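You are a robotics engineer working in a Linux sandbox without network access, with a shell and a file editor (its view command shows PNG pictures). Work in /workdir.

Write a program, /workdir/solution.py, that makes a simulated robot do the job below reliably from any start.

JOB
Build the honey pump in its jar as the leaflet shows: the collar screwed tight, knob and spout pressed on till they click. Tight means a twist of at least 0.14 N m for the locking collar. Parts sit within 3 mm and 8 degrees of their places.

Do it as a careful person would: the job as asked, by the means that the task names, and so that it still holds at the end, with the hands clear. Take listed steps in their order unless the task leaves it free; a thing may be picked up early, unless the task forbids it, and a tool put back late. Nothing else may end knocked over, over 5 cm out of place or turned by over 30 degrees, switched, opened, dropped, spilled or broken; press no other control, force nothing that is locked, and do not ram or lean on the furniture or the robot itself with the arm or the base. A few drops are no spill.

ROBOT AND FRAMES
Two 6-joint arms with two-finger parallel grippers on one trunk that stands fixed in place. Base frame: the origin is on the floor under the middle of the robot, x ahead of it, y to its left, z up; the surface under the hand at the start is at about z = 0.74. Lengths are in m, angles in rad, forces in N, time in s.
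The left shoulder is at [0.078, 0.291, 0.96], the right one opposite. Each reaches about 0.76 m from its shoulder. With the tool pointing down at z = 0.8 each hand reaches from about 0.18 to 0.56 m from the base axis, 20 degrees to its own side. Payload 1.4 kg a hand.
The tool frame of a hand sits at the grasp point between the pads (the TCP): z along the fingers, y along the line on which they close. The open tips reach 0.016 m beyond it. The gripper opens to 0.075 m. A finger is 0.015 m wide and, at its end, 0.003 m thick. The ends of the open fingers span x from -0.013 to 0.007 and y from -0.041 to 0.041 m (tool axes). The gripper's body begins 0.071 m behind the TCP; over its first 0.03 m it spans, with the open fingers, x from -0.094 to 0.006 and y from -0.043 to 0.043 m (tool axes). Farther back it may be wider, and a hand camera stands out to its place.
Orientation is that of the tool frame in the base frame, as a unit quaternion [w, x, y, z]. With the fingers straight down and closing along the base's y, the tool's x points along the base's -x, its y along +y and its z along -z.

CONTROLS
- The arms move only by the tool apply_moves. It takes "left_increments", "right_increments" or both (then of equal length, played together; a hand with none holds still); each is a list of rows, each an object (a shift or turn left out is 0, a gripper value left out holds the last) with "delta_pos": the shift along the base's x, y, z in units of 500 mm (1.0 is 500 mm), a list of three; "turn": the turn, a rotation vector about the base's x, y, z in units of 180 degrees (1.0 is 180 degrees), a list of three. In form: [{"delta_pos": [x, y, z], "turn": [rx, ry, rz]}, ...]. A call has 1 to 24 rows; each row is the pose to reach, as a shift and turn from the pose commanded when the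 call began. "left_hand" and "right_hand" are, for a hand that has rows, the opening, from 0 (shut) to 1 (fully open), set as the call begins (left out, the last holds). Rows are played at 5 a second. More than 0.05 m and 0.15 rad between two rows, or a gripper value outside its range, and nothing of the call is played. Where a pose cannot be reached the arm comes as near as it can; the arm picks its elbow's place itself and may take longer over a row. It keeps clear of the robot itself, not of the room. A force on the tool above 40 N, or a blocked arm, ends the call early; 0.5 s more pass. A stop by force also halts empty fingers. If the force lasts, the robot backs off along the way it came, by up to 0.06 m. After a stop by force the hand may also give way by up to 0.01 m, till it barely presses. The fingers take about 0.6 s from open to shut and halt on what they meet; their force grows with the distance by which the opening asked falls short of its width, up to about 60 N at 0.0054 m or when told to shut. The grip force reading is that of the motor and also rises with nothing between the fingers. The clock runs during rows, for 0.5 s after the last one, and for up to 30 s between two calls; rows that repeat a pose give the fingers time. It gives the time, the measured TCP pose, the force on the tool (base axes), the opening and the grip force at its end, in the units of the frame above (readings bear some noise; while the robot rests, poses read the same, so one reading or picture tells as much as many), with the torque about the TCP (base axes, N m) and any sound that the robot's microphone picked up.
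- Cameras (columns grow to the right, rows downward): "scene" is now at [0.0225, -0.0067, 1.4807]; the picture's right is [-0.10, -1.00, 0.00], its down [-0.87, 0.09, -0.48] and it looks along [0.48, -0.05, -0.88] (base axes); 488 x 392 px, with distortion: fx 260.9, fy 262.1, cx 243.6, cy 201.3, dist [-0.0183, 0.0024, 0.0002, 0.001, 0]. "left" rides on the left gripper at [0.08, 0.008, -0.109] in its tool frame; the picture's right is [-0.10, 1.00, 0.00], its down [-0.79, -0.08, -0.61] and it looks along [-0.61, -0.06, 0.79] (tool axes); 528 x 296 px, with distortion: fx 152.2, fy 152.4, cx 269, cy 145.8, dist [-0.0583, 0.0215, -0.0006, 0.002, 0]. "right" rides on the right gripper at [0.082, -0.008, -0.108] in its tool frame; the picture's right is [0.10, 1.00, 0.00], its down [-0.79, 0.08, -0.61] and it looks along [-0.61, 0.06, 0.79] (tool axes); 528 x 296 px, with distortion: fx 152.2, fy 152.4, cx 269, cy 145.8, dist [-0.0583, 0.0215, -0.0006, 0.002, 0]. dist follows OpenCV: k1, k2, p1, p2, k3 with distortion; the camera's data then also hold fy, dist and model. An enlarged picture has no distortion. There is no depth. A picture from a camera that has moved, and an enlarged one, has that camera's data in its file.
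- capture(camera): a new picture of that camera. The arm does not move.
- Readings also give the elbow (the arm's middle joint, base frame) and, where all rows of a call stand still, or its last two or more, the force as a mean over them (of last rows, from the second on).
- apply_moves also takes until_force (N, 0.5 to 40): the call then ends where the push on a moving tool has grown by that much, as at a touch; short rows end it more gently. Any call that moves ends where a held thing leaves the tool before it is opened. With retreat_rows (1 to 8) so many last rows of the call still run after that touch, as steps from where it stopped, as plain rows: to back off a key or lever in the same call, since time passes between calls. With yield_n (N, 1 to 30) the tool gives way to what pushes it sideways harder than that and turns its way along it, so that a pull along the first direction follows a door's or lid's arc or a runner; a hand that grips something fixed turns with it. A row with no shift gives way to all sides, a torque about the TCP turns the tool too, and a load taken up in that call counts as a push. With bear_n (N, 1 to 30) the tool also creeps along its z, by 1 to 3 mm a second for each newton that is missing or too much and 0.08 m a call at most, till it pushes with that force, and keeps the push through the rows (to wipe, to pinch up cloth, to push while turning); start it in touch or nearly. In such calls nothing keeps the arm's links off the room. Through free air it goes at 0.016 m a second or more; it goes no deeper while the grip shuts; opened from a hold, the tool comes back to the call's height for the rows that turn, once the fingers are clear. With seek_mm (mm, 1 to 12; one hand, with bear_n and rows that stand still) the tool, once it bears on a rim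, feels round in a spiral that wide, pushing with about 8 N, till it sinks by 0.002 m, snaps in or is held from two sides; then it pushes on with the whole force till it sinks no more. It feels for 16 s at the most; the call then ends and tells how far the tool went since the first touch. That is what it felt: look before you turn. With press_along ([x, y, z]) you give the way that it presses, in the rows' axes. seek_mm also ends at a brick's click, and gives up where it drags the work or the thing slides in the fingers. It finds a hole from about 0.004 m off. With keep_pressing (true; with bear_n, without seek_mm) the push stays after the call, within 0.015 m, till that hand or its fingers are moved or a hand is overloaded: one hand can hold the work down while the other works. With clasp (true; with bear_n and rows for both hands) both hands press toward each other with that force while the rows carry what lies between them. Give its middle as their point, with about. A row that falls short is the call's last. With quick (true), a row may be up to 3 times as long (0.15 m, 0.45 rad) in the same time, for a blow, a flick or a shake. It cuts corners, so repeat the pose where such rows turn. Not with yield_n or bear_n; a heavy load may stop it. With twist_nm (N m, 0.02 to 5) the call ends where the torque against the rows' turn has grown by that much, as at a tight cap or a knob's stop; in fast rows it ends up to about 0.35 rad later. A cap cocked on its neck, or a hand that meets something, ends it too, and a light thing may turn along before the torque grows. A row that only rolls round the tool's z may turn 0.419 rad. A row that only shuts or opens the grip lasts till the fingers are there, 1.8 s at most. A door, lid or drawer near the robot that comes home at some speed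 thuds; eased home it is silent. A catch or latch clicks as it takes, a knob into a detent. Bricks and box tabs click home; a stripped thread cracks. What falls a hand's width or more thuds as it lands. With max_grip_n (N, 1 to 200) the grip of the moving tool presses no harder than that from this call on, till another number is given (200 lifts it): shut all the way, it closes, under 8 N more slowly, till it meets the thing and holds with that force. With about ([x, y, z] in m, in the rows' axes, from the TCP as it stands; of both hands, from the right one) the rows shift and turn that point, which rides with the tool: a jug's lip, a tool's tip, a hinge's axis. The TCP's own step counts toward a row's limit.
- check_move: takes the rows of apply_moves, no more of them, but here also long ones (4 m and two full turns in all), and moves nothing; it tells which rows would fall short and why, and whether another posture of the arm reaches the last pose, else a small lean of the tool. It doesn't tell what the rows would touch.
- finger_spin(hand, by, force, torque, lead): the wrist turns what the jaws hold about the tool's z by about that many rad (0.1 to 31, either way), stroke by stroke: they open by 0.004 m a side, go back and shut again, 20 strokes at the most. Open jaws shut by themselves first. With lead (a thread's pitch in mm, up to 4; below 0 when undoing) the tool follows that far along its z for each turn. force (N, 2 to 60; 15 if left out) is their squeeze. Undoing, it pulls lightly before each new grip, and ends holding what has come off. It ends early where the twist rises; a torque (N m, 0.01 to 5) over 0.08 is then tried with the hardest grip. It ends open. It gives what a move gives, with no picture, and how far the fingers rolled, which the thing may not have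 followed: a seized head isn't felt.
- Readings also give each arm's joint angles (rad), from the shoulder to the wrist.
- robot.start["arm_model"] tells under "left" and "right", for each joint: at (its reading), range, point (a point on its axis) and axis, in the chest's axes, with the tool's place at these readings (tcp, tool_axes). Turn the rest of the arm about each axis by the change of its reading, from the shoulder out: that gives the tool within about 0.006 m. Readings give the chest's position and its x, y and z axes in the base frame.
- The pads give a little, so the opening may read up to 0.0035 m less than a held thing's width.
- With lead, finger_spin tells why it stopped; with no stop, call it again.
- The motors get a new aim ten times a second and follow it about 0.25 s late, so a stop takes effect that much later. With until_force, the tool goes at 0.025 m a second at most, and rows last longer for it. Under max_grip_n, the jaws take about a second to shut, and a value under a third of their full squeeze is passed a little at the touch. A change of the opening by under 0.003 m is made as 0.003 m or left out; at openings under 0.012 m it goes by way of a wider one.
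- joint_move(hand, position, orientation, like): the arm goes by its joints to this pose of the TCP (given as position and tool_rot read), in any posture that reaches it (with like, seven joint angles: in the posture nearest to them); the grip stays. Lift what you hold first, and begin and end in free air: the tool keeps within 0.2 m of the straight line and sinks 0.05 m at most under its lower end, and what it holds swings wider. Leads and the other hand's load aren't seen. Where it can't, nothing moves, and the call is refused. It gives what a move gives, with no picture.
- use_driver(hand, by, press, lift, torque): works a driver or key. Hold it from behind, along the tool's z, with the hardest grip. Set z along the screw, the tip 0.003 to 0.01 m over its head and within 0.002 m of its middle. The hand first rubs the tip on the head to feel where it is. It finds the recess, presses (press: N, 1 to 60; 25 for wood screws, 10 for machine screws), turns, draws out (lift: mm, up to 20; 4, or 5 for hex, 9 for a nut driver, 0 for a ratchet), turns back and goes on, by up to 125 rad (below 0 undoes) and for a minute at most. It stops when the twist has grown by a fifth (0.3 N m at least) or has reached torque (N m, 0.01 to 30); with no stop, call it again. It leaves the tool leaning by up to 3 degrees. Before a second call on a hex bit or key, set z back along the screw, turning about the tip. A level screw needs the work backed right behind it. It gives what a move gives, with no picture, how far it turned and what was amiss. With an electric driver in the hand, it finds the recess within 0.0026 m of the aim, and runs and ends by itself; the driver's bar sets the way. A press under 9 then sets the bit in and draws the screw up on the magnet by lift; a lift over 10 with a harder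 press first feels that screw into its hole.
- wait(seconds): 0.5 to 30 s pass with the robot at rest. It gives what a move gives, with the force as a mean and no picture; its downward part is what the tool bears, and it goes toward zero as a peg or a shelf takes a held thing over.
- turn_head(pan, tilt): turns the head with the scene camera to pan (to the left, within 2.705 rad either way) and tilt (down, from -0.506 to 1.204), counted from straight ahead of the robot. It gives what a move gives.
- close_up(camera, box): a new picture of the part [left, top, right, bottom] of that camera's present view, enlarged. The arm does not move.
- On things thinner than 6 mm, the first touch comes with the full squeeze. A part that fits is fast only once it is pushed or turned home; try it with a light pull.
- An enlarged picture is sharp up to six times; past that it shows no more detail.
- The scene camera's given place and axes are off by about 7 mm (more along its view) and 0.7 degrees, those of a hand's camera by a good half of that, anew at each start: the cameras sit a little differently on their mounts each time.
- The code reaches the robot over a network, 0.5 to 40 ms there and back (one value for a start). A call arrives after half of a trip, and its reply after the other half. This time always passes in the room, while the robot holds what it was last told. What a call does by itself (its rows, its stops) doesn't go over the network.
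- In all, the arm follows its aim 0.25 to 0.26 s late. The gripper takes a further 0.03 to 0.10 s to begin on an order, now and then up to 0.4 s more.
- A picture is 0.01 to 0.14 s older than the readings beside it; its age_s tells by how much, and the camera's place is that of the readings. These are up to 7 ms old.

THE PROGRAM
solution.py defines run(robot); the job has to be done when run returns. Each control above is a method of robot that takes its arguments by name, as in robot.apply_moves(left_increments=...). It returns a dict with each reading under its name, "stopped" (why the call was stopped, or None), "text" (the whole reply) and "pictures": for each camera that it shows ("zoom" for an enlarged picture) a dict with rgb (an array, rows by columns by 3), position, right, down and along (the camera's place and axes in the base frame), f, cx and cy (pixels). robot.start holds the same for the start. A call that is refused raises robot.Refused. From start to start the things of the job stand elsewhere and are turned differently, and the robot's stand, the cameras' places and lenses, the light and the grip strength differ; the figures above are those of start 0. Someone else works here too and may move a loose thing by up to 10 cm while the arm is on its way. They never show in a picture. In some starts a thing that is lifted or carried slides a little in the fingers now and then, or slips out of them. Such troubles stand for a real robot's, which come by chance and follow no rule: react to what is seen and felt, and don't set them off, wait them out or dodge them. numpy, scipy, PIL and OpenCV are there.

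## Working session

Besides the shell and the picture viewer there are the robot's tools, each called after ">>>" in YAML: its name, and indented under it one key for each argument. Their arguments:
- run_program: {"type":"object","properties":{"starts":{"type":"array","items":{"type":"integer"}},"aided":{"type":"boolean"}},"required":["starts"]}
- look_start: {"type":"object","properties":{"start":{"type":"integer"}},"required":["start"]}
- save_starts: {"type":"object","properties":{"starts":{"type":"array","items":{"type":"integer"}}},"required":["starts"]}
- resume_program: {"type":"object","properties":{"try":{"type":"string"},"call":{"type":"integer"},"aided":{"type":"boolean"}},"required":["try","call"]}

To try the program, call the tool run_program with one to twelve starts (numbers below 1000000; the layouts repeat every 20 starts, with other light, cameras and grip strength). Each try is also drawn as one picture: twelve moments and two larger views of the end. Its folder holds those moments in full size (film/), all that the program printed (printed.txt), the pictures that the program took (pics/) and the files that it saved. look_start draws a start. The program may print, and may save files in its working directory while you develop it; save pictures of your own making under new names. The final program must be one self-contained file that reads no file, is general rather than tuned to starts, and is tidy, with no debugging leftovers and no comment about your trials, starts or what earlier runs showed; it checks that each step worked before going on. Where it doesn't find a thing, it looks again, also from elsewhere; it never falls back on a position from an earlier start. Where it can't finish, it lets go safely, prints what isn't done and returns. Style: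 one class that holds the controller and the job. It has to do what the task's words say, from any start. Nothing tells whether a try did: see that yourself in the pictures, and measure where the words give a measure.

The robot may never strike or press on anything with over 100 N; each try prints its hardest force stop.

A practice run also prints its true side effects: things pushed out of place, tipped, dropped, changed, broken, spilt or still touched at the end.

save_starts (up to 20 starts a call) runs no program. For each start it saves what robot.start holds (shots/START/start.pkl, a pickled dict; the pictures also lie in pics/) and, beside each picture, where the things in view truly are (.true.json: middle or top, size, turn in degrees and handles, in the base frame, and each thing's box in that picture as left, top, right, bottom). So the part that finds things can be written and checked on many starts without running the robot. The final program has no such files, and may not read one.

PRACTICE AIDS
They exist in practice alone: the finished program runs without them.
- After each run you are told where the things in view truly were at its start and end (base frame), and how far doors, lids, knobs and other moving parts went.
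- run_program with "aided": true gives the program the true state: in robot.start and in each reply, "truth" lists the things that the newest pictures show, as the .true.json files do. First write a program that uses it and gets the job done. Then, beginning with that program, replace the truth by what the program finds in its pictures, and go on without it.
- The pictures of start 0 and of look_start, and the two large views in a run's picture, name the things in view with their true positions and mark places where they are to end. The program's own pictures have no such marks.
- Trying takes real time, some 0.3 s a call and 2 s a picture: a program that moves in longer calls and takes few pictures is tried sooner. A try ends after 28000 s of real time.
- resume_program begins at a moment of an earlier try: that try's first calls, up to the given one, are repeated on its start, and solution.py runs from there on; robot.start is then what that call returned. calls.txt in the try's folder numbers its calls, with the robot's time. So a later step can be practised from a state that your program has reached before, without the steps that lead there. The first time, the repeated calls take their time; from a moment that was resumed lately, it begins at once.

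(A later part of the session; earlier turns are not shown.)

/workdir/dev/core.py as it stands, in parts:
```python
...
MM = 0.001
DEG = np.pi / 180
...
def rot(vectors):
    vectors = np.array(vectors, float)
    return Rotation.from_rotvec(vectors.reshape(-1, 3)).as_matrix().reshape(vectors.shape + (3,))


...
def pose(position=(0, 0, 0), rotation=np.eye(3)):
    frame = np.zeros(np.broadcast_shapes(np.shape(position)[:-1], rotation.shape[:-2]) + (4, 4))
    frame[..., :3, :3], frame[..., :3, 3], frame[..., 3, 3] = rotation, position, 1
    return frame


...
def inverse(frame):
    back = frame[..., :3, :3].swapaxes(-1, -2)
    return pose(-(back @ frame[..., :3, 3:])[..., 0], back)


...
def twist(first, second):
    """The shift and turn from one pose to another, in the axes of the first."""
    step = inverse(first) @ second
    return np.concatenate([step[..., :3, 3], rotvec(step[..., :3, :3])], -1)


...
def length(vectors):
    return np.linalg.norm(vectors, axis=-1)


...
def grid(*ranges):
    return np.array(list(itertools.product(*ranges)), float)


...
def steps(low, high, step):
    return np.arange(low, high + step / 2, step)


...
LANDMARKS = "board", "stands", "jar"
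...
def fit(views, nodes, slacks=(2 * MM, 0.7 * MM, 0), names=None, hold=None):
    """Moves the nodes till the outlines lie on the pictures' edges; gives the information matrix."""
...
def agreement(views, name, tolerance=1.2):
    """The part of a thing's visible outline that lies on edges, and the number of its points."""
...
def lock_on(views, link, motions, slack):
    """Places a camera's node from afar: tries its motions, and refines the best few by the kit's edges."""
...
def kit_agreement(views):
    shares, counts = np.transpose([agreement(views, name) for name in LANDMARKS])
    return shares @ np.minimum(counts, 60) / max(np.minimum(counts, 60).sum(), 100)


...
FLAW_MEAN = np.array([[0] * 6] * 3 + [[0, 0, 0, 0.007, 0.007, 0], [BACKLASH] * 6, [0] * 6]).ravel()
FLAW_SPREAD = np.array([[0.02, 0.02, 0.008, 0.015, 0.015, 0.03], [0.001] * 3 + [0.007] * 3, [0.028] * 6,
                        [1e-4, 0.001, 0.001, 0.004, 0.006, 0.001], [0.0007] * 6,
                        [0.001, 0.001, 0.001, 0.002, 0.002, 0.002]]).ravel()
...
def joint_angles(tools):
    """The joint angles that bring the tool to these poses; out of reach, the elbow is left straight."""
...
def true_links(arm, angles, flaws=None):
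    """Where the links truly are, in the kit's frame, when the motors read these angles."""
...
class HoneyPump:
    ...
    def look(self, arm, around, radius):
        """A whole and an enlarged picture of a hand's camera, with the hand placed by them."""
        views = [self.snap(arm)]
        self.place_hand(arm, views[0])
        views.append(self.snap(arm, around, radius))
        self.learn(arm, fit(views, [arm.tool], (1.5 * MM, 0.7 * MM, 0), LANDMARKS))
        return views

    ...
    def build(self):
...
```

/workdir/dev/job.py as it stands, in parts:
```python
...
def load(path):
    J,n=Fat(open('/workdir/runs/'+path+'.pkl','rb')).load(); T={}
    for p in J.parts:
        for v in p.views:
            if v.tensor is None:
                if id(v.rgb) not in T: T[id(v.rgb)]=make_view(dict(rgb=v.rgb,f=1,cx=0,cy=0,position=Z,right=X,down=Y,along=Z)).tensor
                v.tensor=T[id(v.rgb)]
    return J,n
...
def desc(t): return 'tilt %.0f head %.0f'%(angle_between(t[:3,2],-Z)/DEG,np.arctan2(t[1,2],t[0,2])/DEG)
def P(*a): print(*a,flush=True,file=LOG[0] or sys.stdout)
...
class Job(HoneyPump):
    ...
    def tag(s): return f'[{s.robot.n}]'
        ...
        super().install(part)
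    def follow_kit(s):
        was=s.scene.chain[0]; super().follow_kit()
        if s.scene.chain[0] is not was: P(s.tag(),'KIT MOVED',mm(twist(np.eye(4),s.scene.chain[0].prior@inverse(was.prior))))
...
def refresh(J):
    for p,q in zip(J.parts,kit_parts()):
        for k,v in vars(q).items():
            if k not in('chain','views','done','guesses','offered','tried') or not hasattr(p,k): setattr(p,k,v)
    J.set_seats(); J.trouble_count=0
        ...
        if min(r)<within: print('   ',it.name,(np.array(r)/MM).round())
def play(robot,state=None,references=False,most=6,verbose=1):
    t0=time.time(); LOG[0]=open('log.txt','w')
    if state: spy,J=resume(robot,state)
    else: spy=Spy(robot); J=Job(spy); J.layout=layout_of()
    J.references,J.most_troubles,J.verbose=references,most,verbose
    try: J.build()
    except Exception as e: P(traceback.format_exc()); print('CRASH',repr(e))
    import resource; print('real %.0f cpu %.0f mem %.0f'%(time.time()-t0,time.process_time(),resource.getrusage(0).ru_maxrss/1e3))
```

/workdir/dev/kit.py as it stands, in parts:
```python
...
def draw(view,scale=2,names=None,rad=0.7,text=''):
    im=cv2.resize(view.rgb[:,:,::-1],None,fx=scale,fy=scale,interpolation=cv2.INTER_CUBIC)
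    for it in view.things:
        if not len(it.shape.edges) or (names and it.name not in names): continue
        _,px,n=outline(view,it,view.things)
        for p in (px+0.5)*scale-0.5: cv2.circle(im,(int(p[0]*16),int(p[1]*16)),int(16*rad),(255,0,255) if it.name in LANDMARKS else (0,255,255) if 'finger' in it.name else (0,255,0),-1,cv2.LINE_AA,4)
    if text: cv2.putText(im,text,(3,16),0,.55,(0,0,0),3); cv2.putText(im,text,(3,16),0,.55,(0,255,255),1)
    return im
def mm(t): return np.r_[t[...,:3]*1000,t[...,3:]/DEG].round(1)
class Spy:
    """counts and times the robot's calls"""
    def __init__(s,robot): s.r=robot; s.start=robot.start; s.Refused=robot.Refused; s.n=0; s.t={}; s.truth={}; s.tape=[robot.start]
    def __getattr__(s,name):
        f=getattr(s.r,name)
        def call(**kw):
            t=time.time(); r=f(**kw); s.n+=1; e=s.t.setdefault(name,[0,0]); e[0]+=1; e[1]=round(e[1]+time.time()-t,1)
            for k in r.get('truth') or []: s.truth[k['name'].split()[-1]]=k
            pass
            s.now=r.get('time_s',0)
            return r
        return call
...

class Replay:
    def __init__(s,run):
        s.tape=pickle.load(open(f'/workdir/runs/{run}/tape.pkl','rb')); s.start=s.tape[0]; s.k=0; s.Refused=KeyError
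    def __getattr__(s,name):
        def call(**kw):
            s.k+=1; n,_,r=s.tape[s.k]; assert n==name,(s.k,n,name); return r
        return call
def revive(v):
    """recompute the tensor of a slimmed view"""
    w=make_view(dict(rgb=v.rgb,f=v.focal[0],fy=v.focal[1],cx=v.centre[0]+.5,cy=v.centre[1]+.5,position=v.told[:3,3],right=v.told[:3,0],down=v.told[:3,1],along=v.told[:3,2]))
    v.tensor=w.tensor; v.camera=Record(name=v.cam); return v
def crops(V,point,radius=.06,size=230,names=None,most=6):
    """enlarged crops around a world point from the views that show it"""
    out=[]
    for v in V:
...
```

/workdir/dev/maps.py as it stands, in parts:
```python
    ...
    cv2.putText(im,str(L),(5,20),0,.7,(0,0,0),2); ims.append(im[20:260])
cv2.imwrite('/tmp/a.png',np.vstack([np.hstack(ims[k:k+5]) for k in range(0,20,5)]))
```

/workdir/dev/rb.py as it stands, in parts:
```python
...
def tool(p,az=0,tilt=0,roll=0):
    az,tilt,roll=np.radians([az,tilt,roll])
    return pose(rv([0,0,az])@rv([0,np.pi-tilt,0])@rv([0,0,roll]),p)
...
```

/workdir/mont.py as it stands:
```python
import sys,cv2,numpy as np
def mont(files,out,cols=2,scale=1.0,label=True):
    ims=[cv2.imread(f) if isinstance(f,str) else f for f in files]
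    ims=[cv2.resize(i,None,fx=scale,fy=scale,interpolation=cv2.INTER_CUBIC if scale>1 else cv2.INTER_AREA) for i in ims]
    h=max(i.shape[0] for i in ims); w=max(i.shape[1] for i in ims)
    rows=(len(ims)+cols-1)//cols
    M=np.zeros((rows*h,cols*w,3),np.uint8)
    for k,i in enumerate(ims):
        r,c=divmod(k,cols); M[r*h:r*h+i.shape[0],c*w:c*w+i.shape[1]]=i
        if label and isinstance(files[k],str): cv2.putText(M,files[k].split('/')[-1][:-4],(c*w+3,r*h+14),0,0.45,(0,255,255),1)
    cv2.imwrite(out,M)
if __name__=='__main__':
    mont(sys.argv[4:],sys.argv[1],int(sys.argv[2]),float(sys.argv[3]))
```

```bash
cd /workdir; sed -n 1,244p src/d_vision.py
```

```text
# ---------------------------------------------------------------- seeing
# A node is a pose that a fit may change; a thing is a shape at the end of a chain of nodes.

def node(frame, shift=None, turn=None):
    """A pose, with its uncertainty along and about its own axes (none: it is held fixed)."""
    made = Record(pose=frame.copy(), prior=frame.copy(), weight=None)
    if shift is not None:
        made.weight = np.diag(1 / np.r_[np.ones(3) * shift, np.ones(3) * turn] ** 2)
    return made


def placed(chain):
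    frame = np.eye(4)
    for link in chain:
        frame = frame @ link.pose
    return frame


def thing(name, form, *chain, margin=0.0):
    return Record(name=name, shape=form, chain=chain, margin=margin)


def told_camera(picture):
    axes = np.c_[picture["right"], picture["down"], picture["along"]]
    return pose(picture["position"], Rotation.from_matrix(axes).as_matrix())


def zoom_box(lens, point, radius):
    """The box of a camera's picture that holds a ball, which is given in the camera's frame."""
    size = np.array(lens["rgb"].shape[1::-1])
    depth = max(point[2], 0.05)
    slope = np.clip(point[:2] / depth, -1.8, 1.8)
    bulge = np.polyval([lens["dist"][1], lens["dist"][0], 1], slope @ slope) if "dist" in lens else 1
    half = size * np.clip(lens["f"] * radius * length(point) / depth ** 2 / size[1], 1 / 12, 1 / 2)
    middle = np.clip(lens["f"] * bulge * slope + (lens["cx"], lens["cy"]), half, size - half)
    return np.r_[middle - half, middle + half].round().astype(int).tolist()


def make_view(picture):
    rgb = np.ascontiguousarray(picture["rgb"])
    focal = np.array([picture["f"], picture.get("fy", picture["f"])])
    centre = np.array([picture["cx"], picture["cy"]]) - 0.5
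    if picture.get("dist") is not None:
        lens = np.array([[focal[0], 0, centre[0]], [0, focal[1], centre[1]], [0, 0, 1]])
        maps = cv2.initUndistortRectifyMap(lens, np.array(picture["dist"], float), None, lens,
                                           rgb.shape[1::-1], cv2.CV_32FC1)
        rgb = cv2.remap(rgb, *maps, cv2.INTER_CUBIC, borderMode=cv2.BORDER_REPLICATE)
    smooth = cv2.GaussianBlur(rgb.astype(np.float32), (0, 0), 0.6)
    across, down = (cv2.Scharr(smooth, -1, *way, scale=1 / 32) for way in ((1, 0), (0, 1)))
    tensor = np.dstack([(across * across).mean(2), (across * down).mean(2), (down * down).mean(2)])
    tensor /= (cv2.GaussianBlur(smooth.mean(2), (0, 0), 1.5)[..., None] + 25) / 150
    grain = np.sqrt(np.percentile(tensor[..., 0] + tensor[..., 2], 30))
    told = told_camera(picture)
    return Record(rgb=rgb, focal=focal, centre=centre, size=np.array(rgb.shape[1::-1]), tensor=tensor,
                  faint=max(1.5, 2.5 * grain), told=told, chain=(node(told),), things=[])


def project(view, points):
    """Pixels of points that are given in the camera's own frame."""
    return points[..., :2] / np.maximum(points[..., 2:], 1e-4) * view.focal + view.centre


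def span(planes, eye, rays, margin):
    """Where rays from the eye enter and leave a convex solid, in parts of their length."""
    rate = rays @ planes[:, :3].T
    cut = -(planes[:, :3] @ eye + planes[:, 3] + margin) / np.where(np.abs(rate) < 1e-12, 1e-12, rate)
    return np.where(rate < -1e-12, cut, -np.inf).max(1), np.where(rate < -1e-12, np.inf, cut).min(1)


def hidden(eye, points, things, margin=0.3 * MM, start=0.0):
    """Which points the things hide from the eye; the first stretch of each ray may be left out."""
    blocked = np.zeros(len(points), bool)
    for other in (other for other in things if other.shape.opaque):
        back = inverse(placed(other.chain))
        origin = carry(back, eye)
        rays = carry(back, points) - origin
        lengths = (rays * rays).sum(1)
        for piece in other.shape.solids:
            way = piece.middle - origin
            near = np.flatnonzero(~blocked & (way @ way - (rays @ way) ** 2 / lengths < piece.reach ** 2))
            if len(near):
                enter, leave = span(piece.planes, origin, rays[near], margin)
                enter, leave = np.maximum(enter, start / np.sqrt(lengths[near])), np.minimum(leave, 1)
                hit = enter < leave
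                for hole in piece.holes:
                    first, last = span(hole, origin, rays[near], -margin)
                    hit &= (first > enter) | (last < leave)
                blocked[near[hit]] = True
    return blocked


def contour(form, eye):
    """The points and tangents of a shape's outline, seen from a point in its own frame."""
    points, tangents, radii = form.edges[:, :3], form.edges[:, 3:6], form.edges[:, 6:]
    toward = eye - points
    toward -= tangents * (toward * tangents).sum(1, keepdims=True)
    lean = np.minimum(radii / length(toward)[:, None], 1)
    toward = unit(toward)
    middle = points + radii * lean * toward
    aside = radii * np.sqrt(1 - lean ** 2) * np.cross(tangents, toward)
    round_ones = radii[:, 0] > 0
    return np.vstack([middle + aside, (middle - aside)[round_ones]]), np.vstack([tangents, tangents[round_ones]])


def outline(view, item, others):
    """The visible outline of a thing: points in the world, their pixels and normals."""
    camera, frame = placed(view.chain), placed(item.chain)
    points, tangents = contour(item.shape, carry(inverse(frame), camera[:3, 3]))
    points, tangents = carry(frame, points), tangents @ frame[:3, :3].T @ camera[:3, :3]
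    local = carry(inverse(camera), points)
    pixels = project(view, local)
    along = tangents[:, :2] - local[:, :2] * tangents[:, 2:] / np.maximum(local[:, 2:], 1e-4)
    keep = np.flatnonzero((local[:, 2] > 0.02) & (pixels > 3).all(1) & (pixels < view.size - 4).all(1)
                          & (length(along) > 0.25))
    keep = keep[~hidden(camera[:3, 3], points[keep], others, start=50 * MM)]
    return points[keep], pixels[keep], unit(along[keep, ::-1] * (1, -1))


def edge_marks(view, pixels, normals, reach):
    """Along each normal: the places (pixels) and worths (0 to 1) of the picture's edges."""
    steps = np.arange(-reach - 1, reach + 2, dtype=np.float32)
    grid = (pixels[:, None] + steps[:, None] * normals[:, None]).astype(np.float32)
    side = (normals[:, None, ::-1] * (1.3, -1.3)).astype(np.float32)
    tensor = sum(cv2.remap(view.tensor, grid + k * side, None, cv2.INTER_LINEAR) for k in (-1, 0, 1)) / 3
    nx, ny = normals[:, :1], normals[:, 1:]
    power = np.maximum(tensor[..., 0] * nx * nx + 2 * tensor[..., 1] * nx * ny + tensor[..., 2] * ny * ny, 0)
    aligned = power / (tensor[..., 0] + tensor[..., 2] + 1e-6)
    level = np.sqrt(power)
    before, here, after = level[:, :-2], level[:, 1:-1], level[:, 2:]
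    worth = np.clip(1 - view.faint / (here + 1e-6), 0, 1) * np.clip(4 * aligned[:, 1:-1] - 2.6, 0, 1)
    worth *= (here >= before) & (here > after)
    places = steps[1:-1] + np.clip((before - after) / (2 * (before - 2 * here + after) - 1e-6), -0.5, 0.5)
    best = np.argsort(-worth / (1 + np.abs(places) / reach), axis=1)[:, :6]
    return np.take_along_axis(places, best, 1), np.take_along_axis(worth, best, 1)


def gather(views, free, slack, names):
    """For every outline point: how the free nodes move it, and the edges that lie near it."""
    rows = []
    for view in views:
        camera = placed(view.chain)
        for item in view.things:
            moved = [(link, chain[:k + 1], sign) for chain, sign in ((item.chain, 1), (view.chain, -1))
                     for k, link in enumerate(chain) if id(link) in free
                     and not any(link is other for other in (view.chain if sign > 0 else item.chain))]
            if not moved or not len(item.shape.edges) or (names and item.name not in names):
                continue
            points, pixels, normals = outline(view, item, view.things)
            if len(points) < 4:
                continue
            local = carry(inverse(camera), points)
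            scaled = normals * view.focal / local[:, 2:]
            pull = np.c_[scaled, -(scaled * local[:, :2]).sum(1) / local[:, 2]] @ camera[:3, :3].T
            slopes = np.zeros((len(points), 6 * len(free)))
            for link, chain, sign in moved:
                frame = placed(chain)
                way = sign * pull @ frame[:3, :3]
                column = 6 * free[id(link)]
                slopes[:, column:column + 6] = np.c_[way, np.cross(carry(inverse(frame), points), way)]
            spread = np.clip(slack * view.focal[0] / local[:, 2], 0.8, 14)
            places, worths = edge_marks(view, pixels, normals, int(2 * spread.max()) + 3)
            rows.append((slopes, places, worths, spread, np.full(len(points), min(1, 60 / len(points)) ** 0.5)))
    return [np.concatenate(column) for column in zip(*rows)]


def fit(views, nodes, slacks=(2 * MM, 0.7 * MM, 0), names=None, hold=None):
    """Moves the nodes till the outlines lie on the pictures' edges; gives the information matrix."""
    free = {id(link): k for k, link in enumerate(nodes)}
    prior = np.zeros((6 * len(nodes),) * 2)
    for k, link in enumerate(nodes):
        prior[6 * k:6 * k + 6, 6 * k:6 * k + 6] = link.weight
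    information = prior
    for slack in slacks:
        found = gather(views, free, slack, names)
        if not found:
            break
        slopes, places, worths, spread, share = found
        home = np.concatenate([twist(link.pose, link.prior) for link in nodes])
        step = np.zeros(len(home))
        for narrowing in (1, 1, 0.8, 0.8, 0.6, 0.6, 0.5, 0.5):
            width = np.maximum(spread * narrowing, 0.8)
            belief = worths * np.exp(-0.5 * ((places - (slopes @ step)[:, None]) / width[:, None]) ** 2)
            total = belief.sum(1)
            weights = share * total / (total + 0.15) / (1.5 * width) ** 2
            information = prior + (slopes.T * weights) @ slopes
            aim = (belief * places).sum(1) / (total + 1e-9)
            step = np.linalg.solve(information, prior @ home + slopes.T @ (weights * aim))
        for k, link in enumerate(nodes):
            link.pose = twisted(link.pose, step[6 * k:6 * k + 6])
        if hold:
            hold()
    return information - prior


def agreement(views, name, tolerance=1.2):
    """The part of a thing's visible outline that lies on edges, and the number of its points."""
    hits = []
    for view in views:
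        for item in view.things:
            if item.name == name:
                _, pixels, normals = outline(view, item, view.things)
                if len(pixels):
                    places, worths = edge_marks(view, pixels, normals, 3)
                    hits.append((np.minimum(2 * worths, 1) * np.exp(-0.5 * (places / tolerance) ** 2)).max(1))
    hits = np.concatenate(hits + [[]])
    return (hits.mean() if len(hits) else 0.0), len(hits)


def edge_distances(view, ignored=False):
    """For each of eight directions, every pixel's distance to the nearest edge that faces it."""
    xx, xy, yy = np.moveaxis(view.tensor, 2, 0)
    level, facing = np.sqrt(xx + yy), 0.5 * np.arctan2(2 * xy, xx - yy)
    columns, rows = np.meshgrid(*[np.arange(n, dtype=np.float32) for n in view.size])
    ridge = (level > 1.8 * view.faint) > ignored
    for sign in (-1, 1):
        ridge &= level >= cv2.remap(level, columns + sign * np.cos(facing), rows + sign * np.sin(facing),
                                    cv2.INTER_LINEAR)
    return np.array([cv2.distanceTransform((~ridge | (np.cos(2 * facing - k * np.pi / 4) < 0.77)).astype(np.uint8),
                                           cv2.DIST_L2, 3) for k in range(8)])


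def look_up(maps, pixels, normals):
    """The values of eight maps, one for each direction, at outline pixels (0 outside of the picture)."""
    bins = np.round(np.arctan2(normals[..., 1], normals[..., 0]) * (8 / np.pi)).astype(int) % 8
    size = maps.shape[:0:-1]
    spots = np.clip(pixels + 0.5, -1, size).astype(int)
    inside = (spots.min(-1) > 0) & (spots[..., 0] < size[0]) & (spots[..., 1] < size[1])
    return inside * maps[bins, inside * spots[..., 1], inside * spots[..., 0]]


def try_motions(view, motions, tolerance, names=None, most=120):
    """Scores motions of the named things, given in the world, by how their outlines meet edges."""
    found = [outline(view, item, view.things) for item in view.things
             if len(item.shape.edges) and (not names or item.name in names)]
    found = [[column[thinned(len(column), most)] for column in columns] for columns in found]
    points, _, normals = map(np.concatenate, zip(*found))
    motions = inverse(placed(view.chain)) @ motions
    local = points @ motions[:, :3, :3].transpose(0, 2, 1) + motions[:, None, :3, 3]
    closeness = 1 / (1 + (edge_distances(view) / tolerance) ** 2)
    return look_up(closeness, project(view, local), normals).sum(1) / (len(points) + 1)
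```

```bash
cd /workdir/dev; python3 - <<'E'
s=open('kit.py').read()
s=s.replace("""            pass
            s.now=""","""            if s.file: pickle.dump((name,kw,packed(r)),s.file); s.file.flush()
            if s.n>=s.last: raise KeyError('last call')
            s.now=""")
s=s.replace("""class Spy:
    \"\"\"counts and times the robot's calls\"\"\"
""","""def packed(r): return {**r,'pictures':{k:{**p,'rgb':cv2.imencode('.png',np.ascontiguousarray(p['rgb']))[1]} for k,p in r.get('pictures',{}).items()}}
def unpacked(r): return {**r,'pictures':{k:{**p,'rgb':cv2.imdecode(p['rgb'],1)} for k,p in r['pictures'].items()}}
def tape_of(run):
    with open(f'/workdir/runs/{run}/tape.pkl','rb') as f:
        while True:
            try: yield pickle.load(f)
            except EOFError: return
class Spy:
    \"\"\"counts and times the robot's calls\"\"\"
    file=None; last=1e9
    def record(s): s.file=open('tape.pkl','wb'); pickle.dump(('start',{},packed(s.start)),s.file)
""")
a=s.index('class Replay:'); b=s.index('def revive')
s=s[:a]+'''class Replay:
    """plays a run's tape back, from a call on"""
    Refused=OSError
    def __init__(s,run,call=0):
        s.tape=tape_of(run)
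        for k in range(call+1): r=next(s.tape)[2]
        s.start=unpacked(r)
    def __getattr__(s,name):
        def call(**kw):
            n,_,r=next(s.tape)
            if n!=name: raise KeyError(f'tape has {n}, not {name}')
            return unpacked(r)
        return call
'''+s[b:]
open('kit.py','w').write(s)
s=open('job.py').read()
s=s.replace("def play(robot,state=None,references=False,most=6,verbose=1):","def play(robot,state=None,references=False,most=6,verbose=1,last=1e9):")
s=s.replace("    J.references,J.most_troubles","    spy.last=last\n    if not isinstance(robot,Replay): spy.record()\n    J.references,J.most_troubles")
s=s.replace("    def follow_kit(s):","""    def look(s,arm,around,radius):
        was=arm.tool.pose; sd=np.sqrt(np.diag(np.linalg.inv(arm.tool.weight))); V=super().look(arm,around,radius)
        d=twist(was,arm.tool.pose); a=[kit_agreement([v]) for v in V]; n=sum(agreement(V[:1],k)[1] for k in LANDMARKS)
        if s.verbose>1 or a[0]<.4 or length(d[:3])>5*MM: P(s.tag(),'  look',arm.name,desc(was),'moved',mm(d),'sd %.1f %.2f'%(length(sd[:3])/MM,length(sd[3:])/DEG),'kit %.2f %.2f n %d'%(*a,n),arm.angles.round(2))
        return V
    def follow_kit(s):""")
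open('job.py','w').write(s)
E
grep -n "def kit_agreement" -A8 ../src/*.py; grep -n "def lock_on" -A22 ../src/*.py | cut -d- -f3-; cat > ../solution.py <<'E'
import sys; sys.path.insert(0,'/workdir/dev')
from job import *
def run(robot): play(robot,most=5,verbose=2,last=180)
E
```

```text
../src/d_vision.py:309:def kit_agreement(views):
../src/d_vision.py-310-    shares, counts = np.transpose([agreement(views, name) for name in LANDMARKS])
../src/d_vision.py-311-    return shares @ np.minimum(counts, 60) / max(np.minimum(counts, 60).sum(), 100)
../src/d_vision.py:297:def lock_on(views, link, motions, slack):
    """Places a camera's node from afar: tries its motions, and refines the best few by the kit's edges."""
    start, best = link.pose, (-1.0, link.pose)
    scores = sum(try_motions(view, start @ inverse(start @ motions), 2.5, LANDMARKS) for view in views)
    for k in np.argsort(-scores)[:4]:
        link.pose = start @ motions[k]
        fit(views, [link], slack * np.array([1, 0.6, 0.35, 0.2, 0]), LANDMARKS)
        best = max(best, (kit_agreement(views), link.pose), key=lambda item: item[0])
    link.pose = best[1]
    return best[0]


def kit_agreement(views):
    shares, counts = np.transpose([agreement(views, name) for name in LANDMARKS])
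    return shares @ np.minimum(counts, 60) / max(np.minimum(counts, 60).sum(), 100)
```

>>> run_program:
  starts: [65]

```text
start 65: the program ran to its end; ended at 320 s after 180 calls; force stops 0; side effects: none; picture: runs/055_start65/film.png
truly, at the start (base frame, m): pump body middle [0.618, 0.223, 0.81], turned 170.0 degrees; valve ball middle [0.44, 0.27, 0.768], turned -90.0 degrees; valve ball middle [0.44, 0.18, 0.768], turned -90.0 degrees; pump plunger middle [0.467, 0.233, 0.796], turned -36.0 degrees; jar lid middle [0.6, -0.11, 0.768], turned -90.0 degrees; portion ring middle [0.47, -0.222, 0.745], turned -41.0 degrees; locking collar middle [0.386, -0.206, 0.76], turned -30.0 degrees; pump knob middle [0.407, 0.131, 0.766], turned -49.0 degrees; pump spout middle [0.475, -0.106, 0.766], turned -57.0 degrees; pump board middle [0.535, 0.065, 0.77], turned -90.0 degrees; honey jar middle [0.565, 0.065, 0.799], turned -90.0 degrees
truly, at the end (base frame, m): pump body middle [0.566, 0.065, 0.82], turned -91.0 degrees; valve ball middle [0.566, 0.091, 0.784], turned 45.0 degrees; pump spring middle [0.691, 0.233, 0.767], turned 13.0 degrees; pump plunger middle [0.467, 0.233, 0.796], turned -36.0 degrees; jar lid middle [0.6, -0.11, 0.768], turned -90.0 degrees; portion ring middle [0.47, -0.222, 0.745], turned -41.0 degrees; locking collar middle [0.386, -0.206, 0.76], turned -30.0 degrees; pump knob middle [0.407, 0.131, 0.766], turned -49.0 degrees; pump spout middle [0.475, -0.106, 0.766], turned -57.0 degrees; honey jar middle [0.565, 0.065, 0.799], turned -90.0 degrees; pump board middle [0.535, 0.065, 0.77], turned -90.0 degrees; pump leaflet middle [0.865, -0.04, 0.873], turned -85.0 degrees; green staff t-shirt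 middle [0.55, -0.355, 0.784], its own corners (two of the hem, then the upper outer ends) [[0.454, -0.373, 0.742], [0.565, -0.339, 0.741], [0.456, -0.453, 0.749], [0.474, -0.293, 0.741]], the middle of its top edge [0.656, -0.385, 0.746], 12% lying open; folded green t-shirt middle [0.555, -0.694, 0.769], turned -89.0 degrees
CRASH KeyError('last call')
real 414 cpu 131 mem 868
```

```bash
cd /workdir; ./lg 055_start65 0 180 | grep -v "glide\|line_up" | cut -c1-190 | head -60
```

```text
[7] DONE find_kit t=4
[19] look left tilt 5 head -4 moved [-1.3 -7.4 -7.5 4.2 -4. 7.1] sd 38.0 4.59 kit 0.71 0.78 n 1219 [-0.34 0.53 1.06 1.46 0.02 -0.34]
[22] look left tilt 24 head 0 moved [-0. -5.7 0.5 0.7 -0.6 -0.5] sd 4.2 0.58 kit 0.23 0.18 n 861 [-0.25 0.9 0.58 1.34 0.17 -0.35]
[27] look right tilt 10 head 62 moved [-4.2 -1.5 -5.8 2. -1.9 -0.8] sd 39.3 4.60 kit 0.67 0.73 n 1219 [0.45 0.61 0.96 1.42 0.11 0.7]
[30] look right tilt 28 head 30 moved [-0.5 -1.2 2.2 -0.3 0.2 0.] sd 3.9 0.62 kit 0.74 0.78 n 461 [0.32 0.83 0.76 1.06 0.14 0.58]
[31] survey body 0.26 0.6/0 | firs 0.43 | seco 0.16 | spri 0.00 | plun 0.55 0.9/0 | lid 0.89 0.3/0 | coll 0.54 2.3/-0 | ring 1.05 1.4/0 | knob 1.60 1.1/0 | spou 0.62 3.8/0
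[38] look left tilt 34 head -83 moved [5.8 -0.6 -8.9 0.6 -3.7 1.1] sd 3.3 0.67 kit 0.72 0.76 n 1108 [0.22 0.5 1.39 1.32 -0.57 0.18]
[41] look left tilt 37 head -61 moved [0.5 3.2 -0.3 -0.5 -0.3 0.3] sd 1.8 0.31 kit 0.18 0.10 n 917 [0.12 1.02 0.53 1.39 -0.51 0.23]
[45] look right tilt 24 head -29 moved [-0.2 -0. -0. -0.1 -0.4 -0.1] sd 2.9 0.68 kit 0.74 0.79 n 1044 [0.86 0.6 1.1 1.35 -0.37 1.39]
[48] look right tilt 37 head -18 moved [-0.5 1.8 -0.9 0.1 0.2 0.2] sd 1.7 0.35 kit 0.78 0.82 n 564 [0.65 0.81 0.91 1.02 -0.47 1.55]
[49] survey body 0.23 0.5/0 | firs 0.62 | seco 0.58 | spri 0.00 | plun 0.72 0.8/0 | lid 1.43 0.3/0 | coll 0.82 3.2/-0 | ring 2.20 1.2/0 | knob 2.52 1.3/0 | spou 1.02 3.6/0
[56] look left tilt 26 head 46 moved [-3.7 -2.1 5. -1.2 -0.1 0.6] sd 2.2 0.54 kit 0.76 0.79 n 876 [-0.61 0.46 1.29 1.42 0.5 -1.49]
[59] look left tilt 36 head 29 moved [-1.9 0.2 -0.2 0.1 -0.2 -0.2] sd 1.4 0.29 kit 0.28 0.29 n 613 [-0.46 0.92 0.62 1.31 0.56 -1.01]
[63] look right tilt 34 head 83 moved [0.6 -1. 0.8 0.1 -0. 0.1] sd 2.4 0.42 kit 0.66 0.79 n 1122 [0.11 0.43 1.51 1.05 0.62 0.09]
[66] look right tilt 38 head 58 moved [-1.3 -0.7 0.4 0.1 -0.1 0.] sd 1.3 0.28 kit 0.67 0.77 n 922 [0.14 0.81 0.91 0.95 0.53 -0.06]
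[67] survey body 0.40 0.5/0 | firs 0.96 | seco 0.83 | spri 0.00 | plun 1.03 0.9/0 | lid 2.00 0.4/0 | coll 1.16 1.7/-0 | ring 2.77 1.3/0 | knob 3.69 1.3/0 | spou 1.33 3.6/0
[74] look left tilt 26 head -1 moved [-2.3 -1.1 1.5 -0.7 0.5 0.4] sd 1.6 0.32 kit 0.74 0.78 n 1197 [-0.45 0.03 1.81 0.98 0.24 -0.54]
[77] look left tilt 35 head -0 moved [0.6 1.2 1.6 -0.2 0.4 0.1] sd 1.3 0.25 kit 0.27 0.24 n 810 [-0.31 0.5 1.38 0.77 0.24 -0.37]
[81] look right tilt 25 head 0 moved [0.3 -0.2 0.5 -0. 0. 0.] sd 1.5 0.31 kit 0.70 0.78 n 1073 [0.8 0.26 1.59 0.98 -0.25 0.78]
[84] look right tilt 35 head -0 moved [0.2 1. 0.3 0. -0. -0.2] sd 1.2 0.25 kit 0.78 0.80 n 884 [0.58 0.69 1.09 0.84 -0.28 0.51]
[85] survey body 0.70 0.5/0 | firs 1.36 | seco 0.94 | spri 0.00 | plun 1.47 0.9/0 | lid 2.54 0.3/0 | coll 1.60 1.7/-0 | ring 3.37 1.3/0 | knob 5.04 1.1/0 | spou 1.68 3.6/0
[85] DONE find_parts t=142
[92] look left tilt 57 head -64 moved [0. 1.6 -3.8 0.1 3. 1.] sd 2.1 0.45 kit 0.68 0.73 n 640 [0.25 0.71 1.36 0.85 -0.86 1.72]
[92] confirm body left 0.23 agree 0.66 0.7/0 [-0.4 0.5 -0. -0. -0. 0.2]
[92] plan body left [4.1 0.94] w 24.5 tilt 60 head -70 at [53.2 158.7 0.] [-0. -0. -99.9] 0s
[96] look left tilt 60 head -70 moved [2.1 2.9 -1.9 -0.4 -0.2 0.3] sd 1.1 0.25 kit 0.74 0.78 n 559 [0.17 0.95 1.11 0.84 -0.98 1.09]
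[96] confirm body left 0.26 agree 0.75 0.8/0 [-0. 0. 0. 0. 0. 0.1]
[101] grasp 24.5 -> 24.5 57N
[104] look left tilt 59 head -71 moved [1.2 -0. 0.6 0.3 -0.2 -0.2] sd 1.2 0.28 kit 0.71 0.73 n 427 [0.08 0.94 1.06 0.83 -0.93 0.94]
[105] measure body slip [-2. -0.3 -0.2 -0.1 0. 0.9] at [44.5 161. 35.6] [2.1 -0.8] agree [0.71 0.73]
[109] put body left tilt 60 head 30 16.0 cost 6.5
[113] look left tilt 59 head 29 moved [2. 0.8 1.5 -0.3 -0. 0.6] sd 1.5 0.32 kit 0.24 0.23 n 199 [-0.67 0.99 0.67 1.03 0.98 -1.06]
[114] measure body slip [0.4 0.1 0.3 -0.2 -1.6 -0.5] at [-1.5 -2.5 110.] [-0.5 0.3] agree [0.69 0.26]
[120] look left tilt 59 head 30 moved [-1.2 -2. 1.2 0.3 0.1 -0.2] sd 1.1 0.25 kit 0.21 0.22 n 337 [-0.65 1. 0.76 0.93 0.98 -1.06]
[121] measure body slip [-0.7 -0.1 1.1 -0.2 0.9 0.] at [4.6 -0.5 81.8] [0.6 1.] agree [0.66 0.29]
[125] !! ['the left tool went since the first touch: [-0.0017, -0.0017, -0.0036]'] 
[127] in, offset [4.9 -2.4 -3.9] helpers 0
[131] look left tilt 60 head 30 moved [-1.1 3. 1.5 -1.1 -0.3 1.7] sd 1.3 0.26 kit 0.66 0.65 n 709 [-0.75 0.96 1.04 0.75 1.04 -1.16]
[132] watch body 0.36 [0.9 -1.4 6.3] [0. 0. 0.1] [0.36 0.]
[132] DONE install_body t=252
[139] look left tilt 48 head -39 moved [0.9 3.9 0.2 -0.9 0.1 -0.1] sd 1.4 0.28 kit 0.70 0.61 n 1058 [0.07 0.02 2.42 0.1 -0.46 -0.18]
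[139] confirm first ball left 0.57 agree 0.89 [0.2 0.1 -0.2 0. 0. 0.]
[139] plan first ball left [2.4 0.94] w 16.0 tilt 45 head -15 at [-125.6 115.2 14.1] [0. 0. 1.] 0s
[143] look left tilt 45 head -16 moved [0.8 1.1 1.5 -0.4 0.9 0.4] sd 1.3 0.24 kit 0.70 0.60 n 836 [-0.31 0.3 2.47 -0.31 0.08 -0.17]
[143] confirm first ball left 0.49 agree 0.88 [0.1 0. -0.2 0. 0. 0.]
[152] grasp 16.0 -> 15.0 13N
[155] look left tilt 45 head -16 moved [2.4 4.4 0.4 -0.8 0.6 -0.1] sd 1.1 0.22 kit 0.77 0.70 n 868 [-0.3 0.33 2.33 -0.23 0.07 -0.17]
[156] measure first ball slip [-4.1 0.1 0.7 -0. 0. 0.] at [-124.1 117.3 58.6] [0.9 0.] agree [0.83 0.]
[160] put first ball left tilt 46 head -30 -4.0 cost 1.1
[164] look left tilt 46 head -29 moved [1.6 2.1 0.6 -0. 0.2 0.1] sd 1.2 0.24 kit 0.74 0.23 n 628 [-0.36 0.64 1.42 0.36 -0.07 -0.03]
[166] look right tilt 71 head 76 moved [-1.8 -1.3 1.3 -0. -0.1 0.1] sd 1.8 0.34 kit 0.73 0.30 n 655 [0.19 0.92 1.34 -0.02 1.06 1.08]
[167] measure first ball slip [0.1 -0. -0.2 -0. -0. 0.] at [3.7 27.1 150.7] [0. 0.3] agree [0.86 0.63 0.] host [-0.5 -2.4 6.3] [0. 0. -1.9]
[177] in, offset [0.2 -7.3 8.1] helpers 1
[180] TROUBLE install_first_ball KeyError('last call') send < drive < follow < park < view_closely < peer < seated < leave < install
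Traceback (most recent call last):
KeyError: 'last call'
Traceback (most recent call last):
KeyError: 'last call'
```

```bash
cd /workdir/dev; export OMP_NUM_THREADS=1 OPENBLAS_NUM_THREADS=1; cat > rp.py <<'E'
"""replays a run's tape offline"""
import sys; sys.path.insert(0,'/workdir/dev')
from job import *
import job
def replay(run,cls=Job,state=None,call=0,last=1e9,verbose=1,log='/tmp/rp/log.txt'):
    os.makedirs('/tmp/rp',exist_ok=True); os.chdir('/tmp/rp'); LOG[0]=open(log,'w') if log else None
    if state:
        J,n=load(f'{run}/{state}'); spy=Spy(Replay(run,n)); spy.n=n; J.robot=spy; J.troubles=RuntimeError,ValueError; refresh(J); J.__class__=cls
    else: spy=Spy(Replay(run)); J=cls(spy); J.layout=int(run.split('start')[1].split('_')[0])%20
    spy.last=last; J.references,J.most_troubles,J.verbose=False,99,verbose
    try: J.build()
    except (KeyError,StopIteration) as e: print('end',spy.n,repr(e))
    return J
E
cat > /tmp/w.py <<'E'
import sys; sys.path.insert(0,'/workdir/dev')
from rp import *
ims=[]
class T(Job):
    def look(s,arm,around,radius):
        V=super().look(arm,around,radius)
        if arm.name=='left' and kit_agreement(V[:1])<.4:
            was=arm.tool.pose; ims.append(draw(V[0],1,rad=.5,text=str(s.robot.n)))
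            turns = pose(rotation=rot(grid(*[steps(-8, 8, 1) * DEG] * 2, steps(-5, 5, 2.5) * DEG)))
            motions = pose(np.outer((-0.015, 0, 0.015), Z))[:, None] @ turns; eye = pose(arm.mount.pose[:3, 3])
            w=arm.tool.weight; arm.tool.weight=np.diag(1/np.repeat([.02,.05],3)**2)
            a=lock_on(V[:1], arm.tool, eye @ motions.reshape(-1, 4, 4) @ inverse(eye), 10 * MM)
            print(s.robot.n,'lock %.2f'%a,mm(twist(was,arm.tool.pose)),'joints',(joint_angles(inverse(arm.foot)@arm.tool.pose)-joint_angles(inverse(arm.foot)@was)).round(3),arm.angles.round(2),arm.flank.round(1))
            ims.append(draw(V[0],1,rad=.5)); arm.tool.pose=was; arm.tool.weight=w
        return V
replay('055_start65',T,last=122)
mont(ims,'/tmp/a.png',2,1)
E
python3 /tmp/w.py
```

```text
22 lock 0.74 [-17.4  15.1 -13.7  -0.7  -2.9   0.7] joints [ 0.026 -0.003 -0.062  0.016  0.014  0.042] [-0.25  0.9   0.58  1.34  0.17 -0.35] [-1. -1.  1.  1. -1.  1.]
41 lock 0.78 [-15.2   3.  -23.7  -1.9  -3.5   3. ] joints [ 0.019 -0.031 -0.037 -0.004  0.003  0.027] [ 0.12  1.02  0.53  1.39 -0.51  0.23] [ 1. -1.  1. -1. -1. -1.]
59 lock 0.77 [-16.6   6.6  -1.4  -0.2  -0.4  -0.2] joints [ 0.027  0.015 -0.067  0.036 -0.003  0.026] [-0.46  0.92  0.62  1.31  0.56 -1.01] [-1. -1.  1.  1. -1. -1.]
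77 lock 0.77 [-1.7 10.8 -0.1 -1.3  0.6  0.3] joints [ 0.018  0.006 -0.017  0.024  0.01   0.016] [-0.31  0.5   1.38  0.77  0.24 -0.37] [-1. -1.  1.  1. -1. -1.]
113 lock 0.68 [-6.3 13.1  2.4  1.1  1.   1.4] joints [ 0.025 -0.079  0.123 -0.076 -0.039  0.064] [-0.67  0.99  0.67  1.03  0.98 -1.06] [ 1. -1.  1. -1. -1.  1.]
120 lock 0.62 [-6.1 12.   8.1 -1.8  0.9  1.3] joints [ 0.026  0.004 -0.022  0.044 -0.006  0.015] [-0.65  1.    0.76  0.93  0.98 -1.06] [-0.2  1.  -1.   1.  -1.   1. ]
end 122 KeyError('last call')
```

View /tmp/a.png

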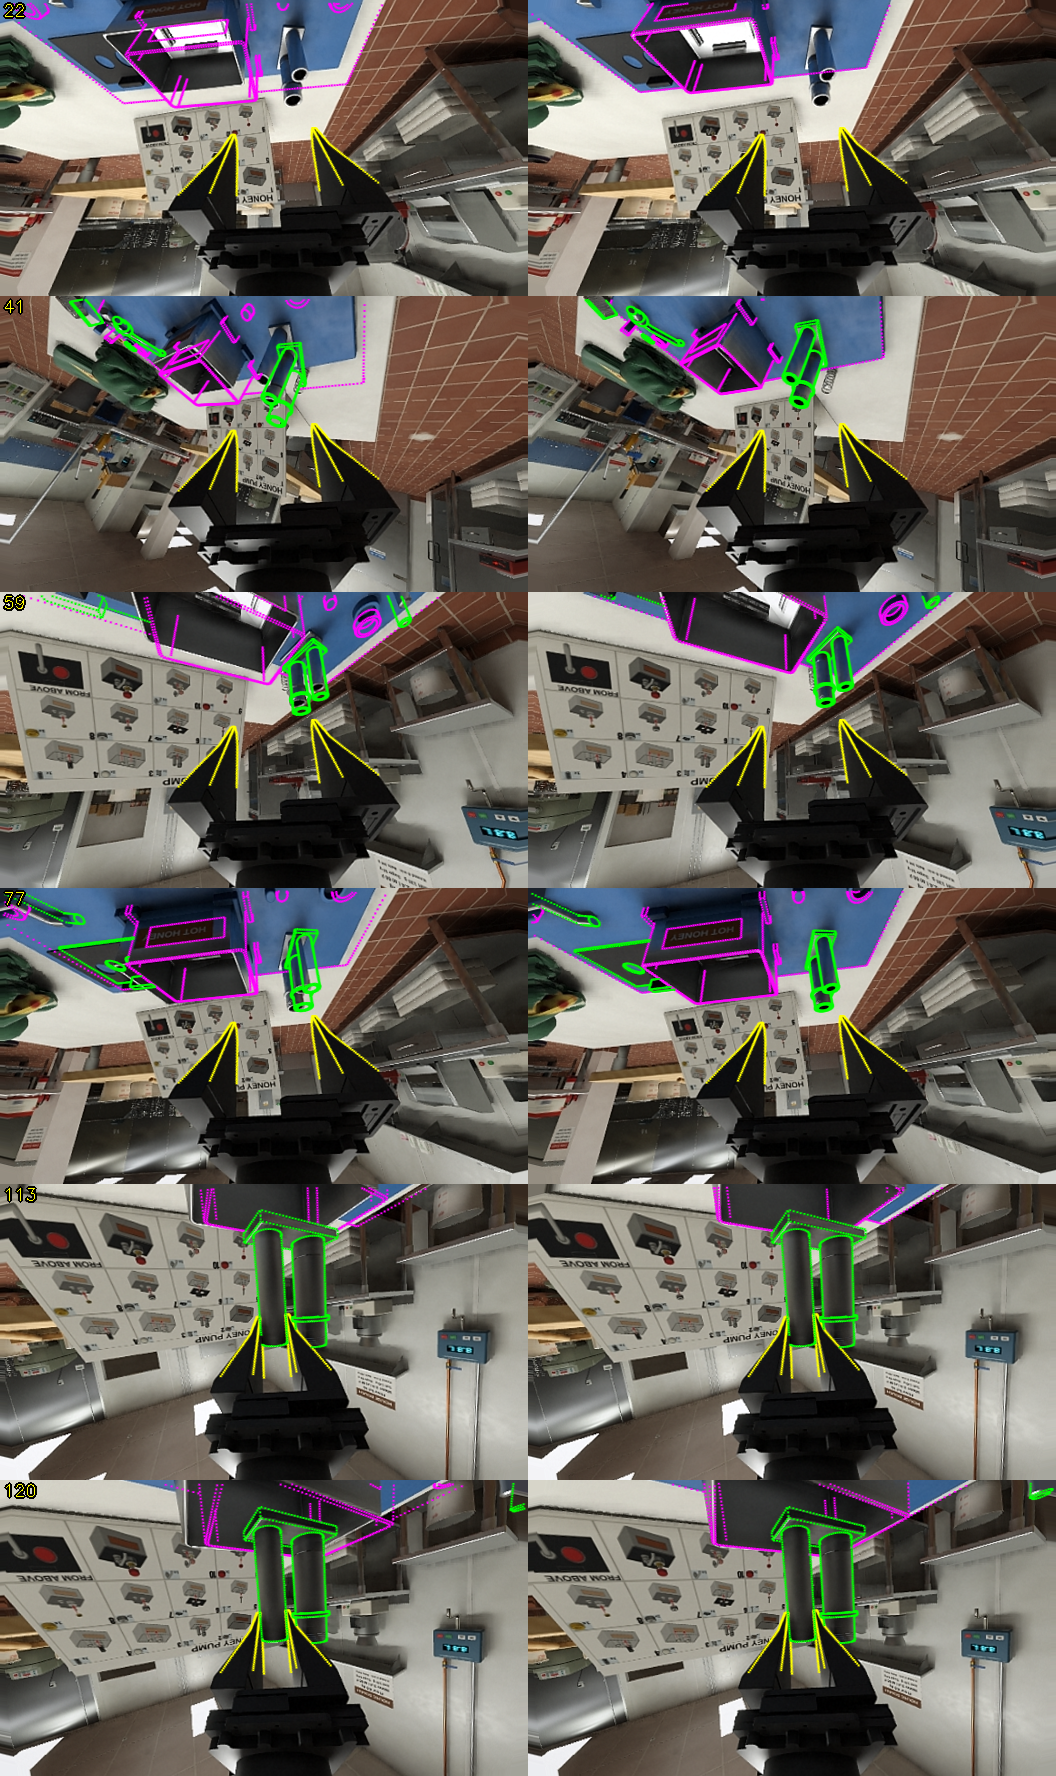

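```bash
cd /workdir/dev; export OMP_NUM_THREADS=1 OPENBLAS_NUM_THREADS=1; cat > /tmp/w.py <<'E'
import sys; sys.path.insert(0,'/workdir/dev')
from rp import *
import copy
D=[]
class T(Job):
    def look(s,arm,around,radius):
        V=super().look(arm,around,radius)
        was=arm.tool.pose; w=arm.tool.weight; p=arm.tool.prior; arm.tool.weight=np.diag(1/np.repeat([.02,.05],3)**2)
        if kit_agreement(V[:1])<.4:
            turns = pose(rotation=rot(grid(*[steps(-8, 8, 1) * DEG] * 2, steps(-5, 5, 2.5) * DEG)))
            motions = pose(np.outer((-0.015, 0, 0.015), Z))[:, None] @ turns; eye = pose(arm.mount.pose[:3, 3])
            a=lock_on(V[:1], arm.tool, eye @ motions.reshape(-1, 4, 4) @ inverse(eye), 10 * MM)
        I=fit(V,[arm.tool],(.002,.001,0,0),LANDMARKS)
        D.append((s.robot.n,arm.name,arm.tool.pose,I,Record(part=arm.part and Record(weight=arm.part.weight),push=0,flank=arm.flank,foot=arm.foot,angles=arm.angles),twist(arm.mount.prior,arm.mount.pose)))
        arm.tool.pose=was; arm.tool.weight=w
        return V
replay('055_start65',T,last=170)
pickle.dump(D,open('/tmp/D.pkl','wb'))
E
python3 /tmp/w.py; cat > /tmp/f.py <<'E'
import sys; sys.path.insert(0,'/workdir/dev')
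from job import *
from scipy.optimize import least_squares
D=pickle.load(open('/tmp/D.pkl','rb'))
for name in 'left','right':
    d=[x for x in D if x[1]==name]
    def res(f,raw=False):
        out=[]
        for n,_,T,I,a,_m in d:
            e=twist(true_links(a,a.angles,np.r_[f,np.zeros(6)])[6],T)
            C=np.linalg.inv(I+np.eye(6))+np.diag(np.repeat([.0007,.003],3)**2)
            out.append(e if raw else np.linalg.cholesky(np.linalg.inv(C)).T@e)
        return np.array(out) if raw else np.r_[np.ravel(out),(f-FLAW_MEAN[:30])/FLAW_SPREAD[:30]/2]
    r=least_squares(res,FLAW_MEAN[:30]); print(name,'mount',mm(d[0][5])); print(r.x.reshape(5,6).round(4))
    for x,e in zip(d,res(r.x,True)): print('  ',x[0],mm(e))
E
python3 /tmp/f.py
```

```text
end 170 KeyError('last call')
left mount [-3.6 -4.2 -1.6  0.1  0.1 -0.1]
[[-0.0022 -0.0011  0.0046  0.0155 -0.0269  0.0067]
 [ 0.0012  0.0003 -0.0019  0.0057 -0.0148  0.0071]
 [ 0.0058  0.009  -0.0341 -0.0877 -0.075   0.1237]
 [ 0.     -0.0032  0.0157  0.0085  0.0424 -0.0001]
 [ 0.0014  0.002   0.002  -0.002   0.0028 -0.0009]]
   19 [ 5.   0.1  1.8 -0.3  0.9  0.2]
   22 [ -9.1  -0.7 -10.1   0.6  -2.6  -0. ]
   38 [4.7 1.8 1.2 0.5 0.7 0. ]
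   41 [-12.    2.3 -11.   -0.4  -3.1   2.8]
   56 [ 2.4  3.8  0.2 -0.2  0.3  0. ]
   59 [-3.  -0.9 -3.4  0.8 -0.6 -1. ]
   74 [-3.  -1.4 -7.   0.  -0.2 -0.1]
   77 [-1.1 -0.1 -0.1 -0.5  0.1 -0.2]
   92 [ 2.2 -2.8  3.9  0.2  0.3 -0.6]
   96 [ 6.6 -3.7  4.1  0.4  0.4 -0.5]
   104 [ 2.8 -1.5  5.9  0.8 -0.5 -0.1]
   113 [ 1.5  8.6 -0.1  1.6  0.1 -0.2]
   120 [ 1.5  2.9  2.1 -0.4  0.2 -0.3]
   131 [ 6.   1.6  2.5 -1.5  0.2  0.4]
   139 [-5.  -2.6 -0.5  0.2  0.4  0.3]
   143 [ 2.4 -2.3  1.4 -0.4  1.4 -0.2]
   155 [ 0.8 -3.8  2.7 -0.5  1.2 -0.1]
   164 [-1.6 -1.   3.5 -0.2 -0.1 -0.2]
right mount [-1.8  1.  -2.8 -0.1 -0.3 -0.1]
[[ 0.0082  0.0007 -0.0015  0.0053 -0.0302  0.0051]
 [ 0.0006 -0.0014 -0.0019  0.0002 -0.0022  0.0026]
 [ 0.0045  0.0013  0.0035  0.0131 -0.0372 -0.0076]
 [ 0.      0.0011 -0.     -0.0002  0.0132 -0.    ]
 [ 0.0011  0.002   0.002   0.002   0.0022  0.0012]]
   27 [ 0.8  0.8 -0.6  0.1 -0.1  0.1]
   30 [-0.1 -0.5 -0.1 -0.1  0.2 -0.1]
   45 [ 0.8 -0.1  0.  -0.1 -0.1 -0.1]
   48 [-1.1  0.6 -0.5  0.   0.  -0. ]
   63 [ 0.8 -0.4 -0.7 -0.  -0.1  0.1]
   66 [-0.9 -0.3  0.8  0.  -0.1  0.1]
   81 [ 0.5 -0.4  0.2 -0.   0.   0. ]
   84 [ 0.1  0.8  0.3  0.1  0.  -0.1]
   166 [-0.4 -0.9  0.5 -0.2  0.1 -0.1]
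```

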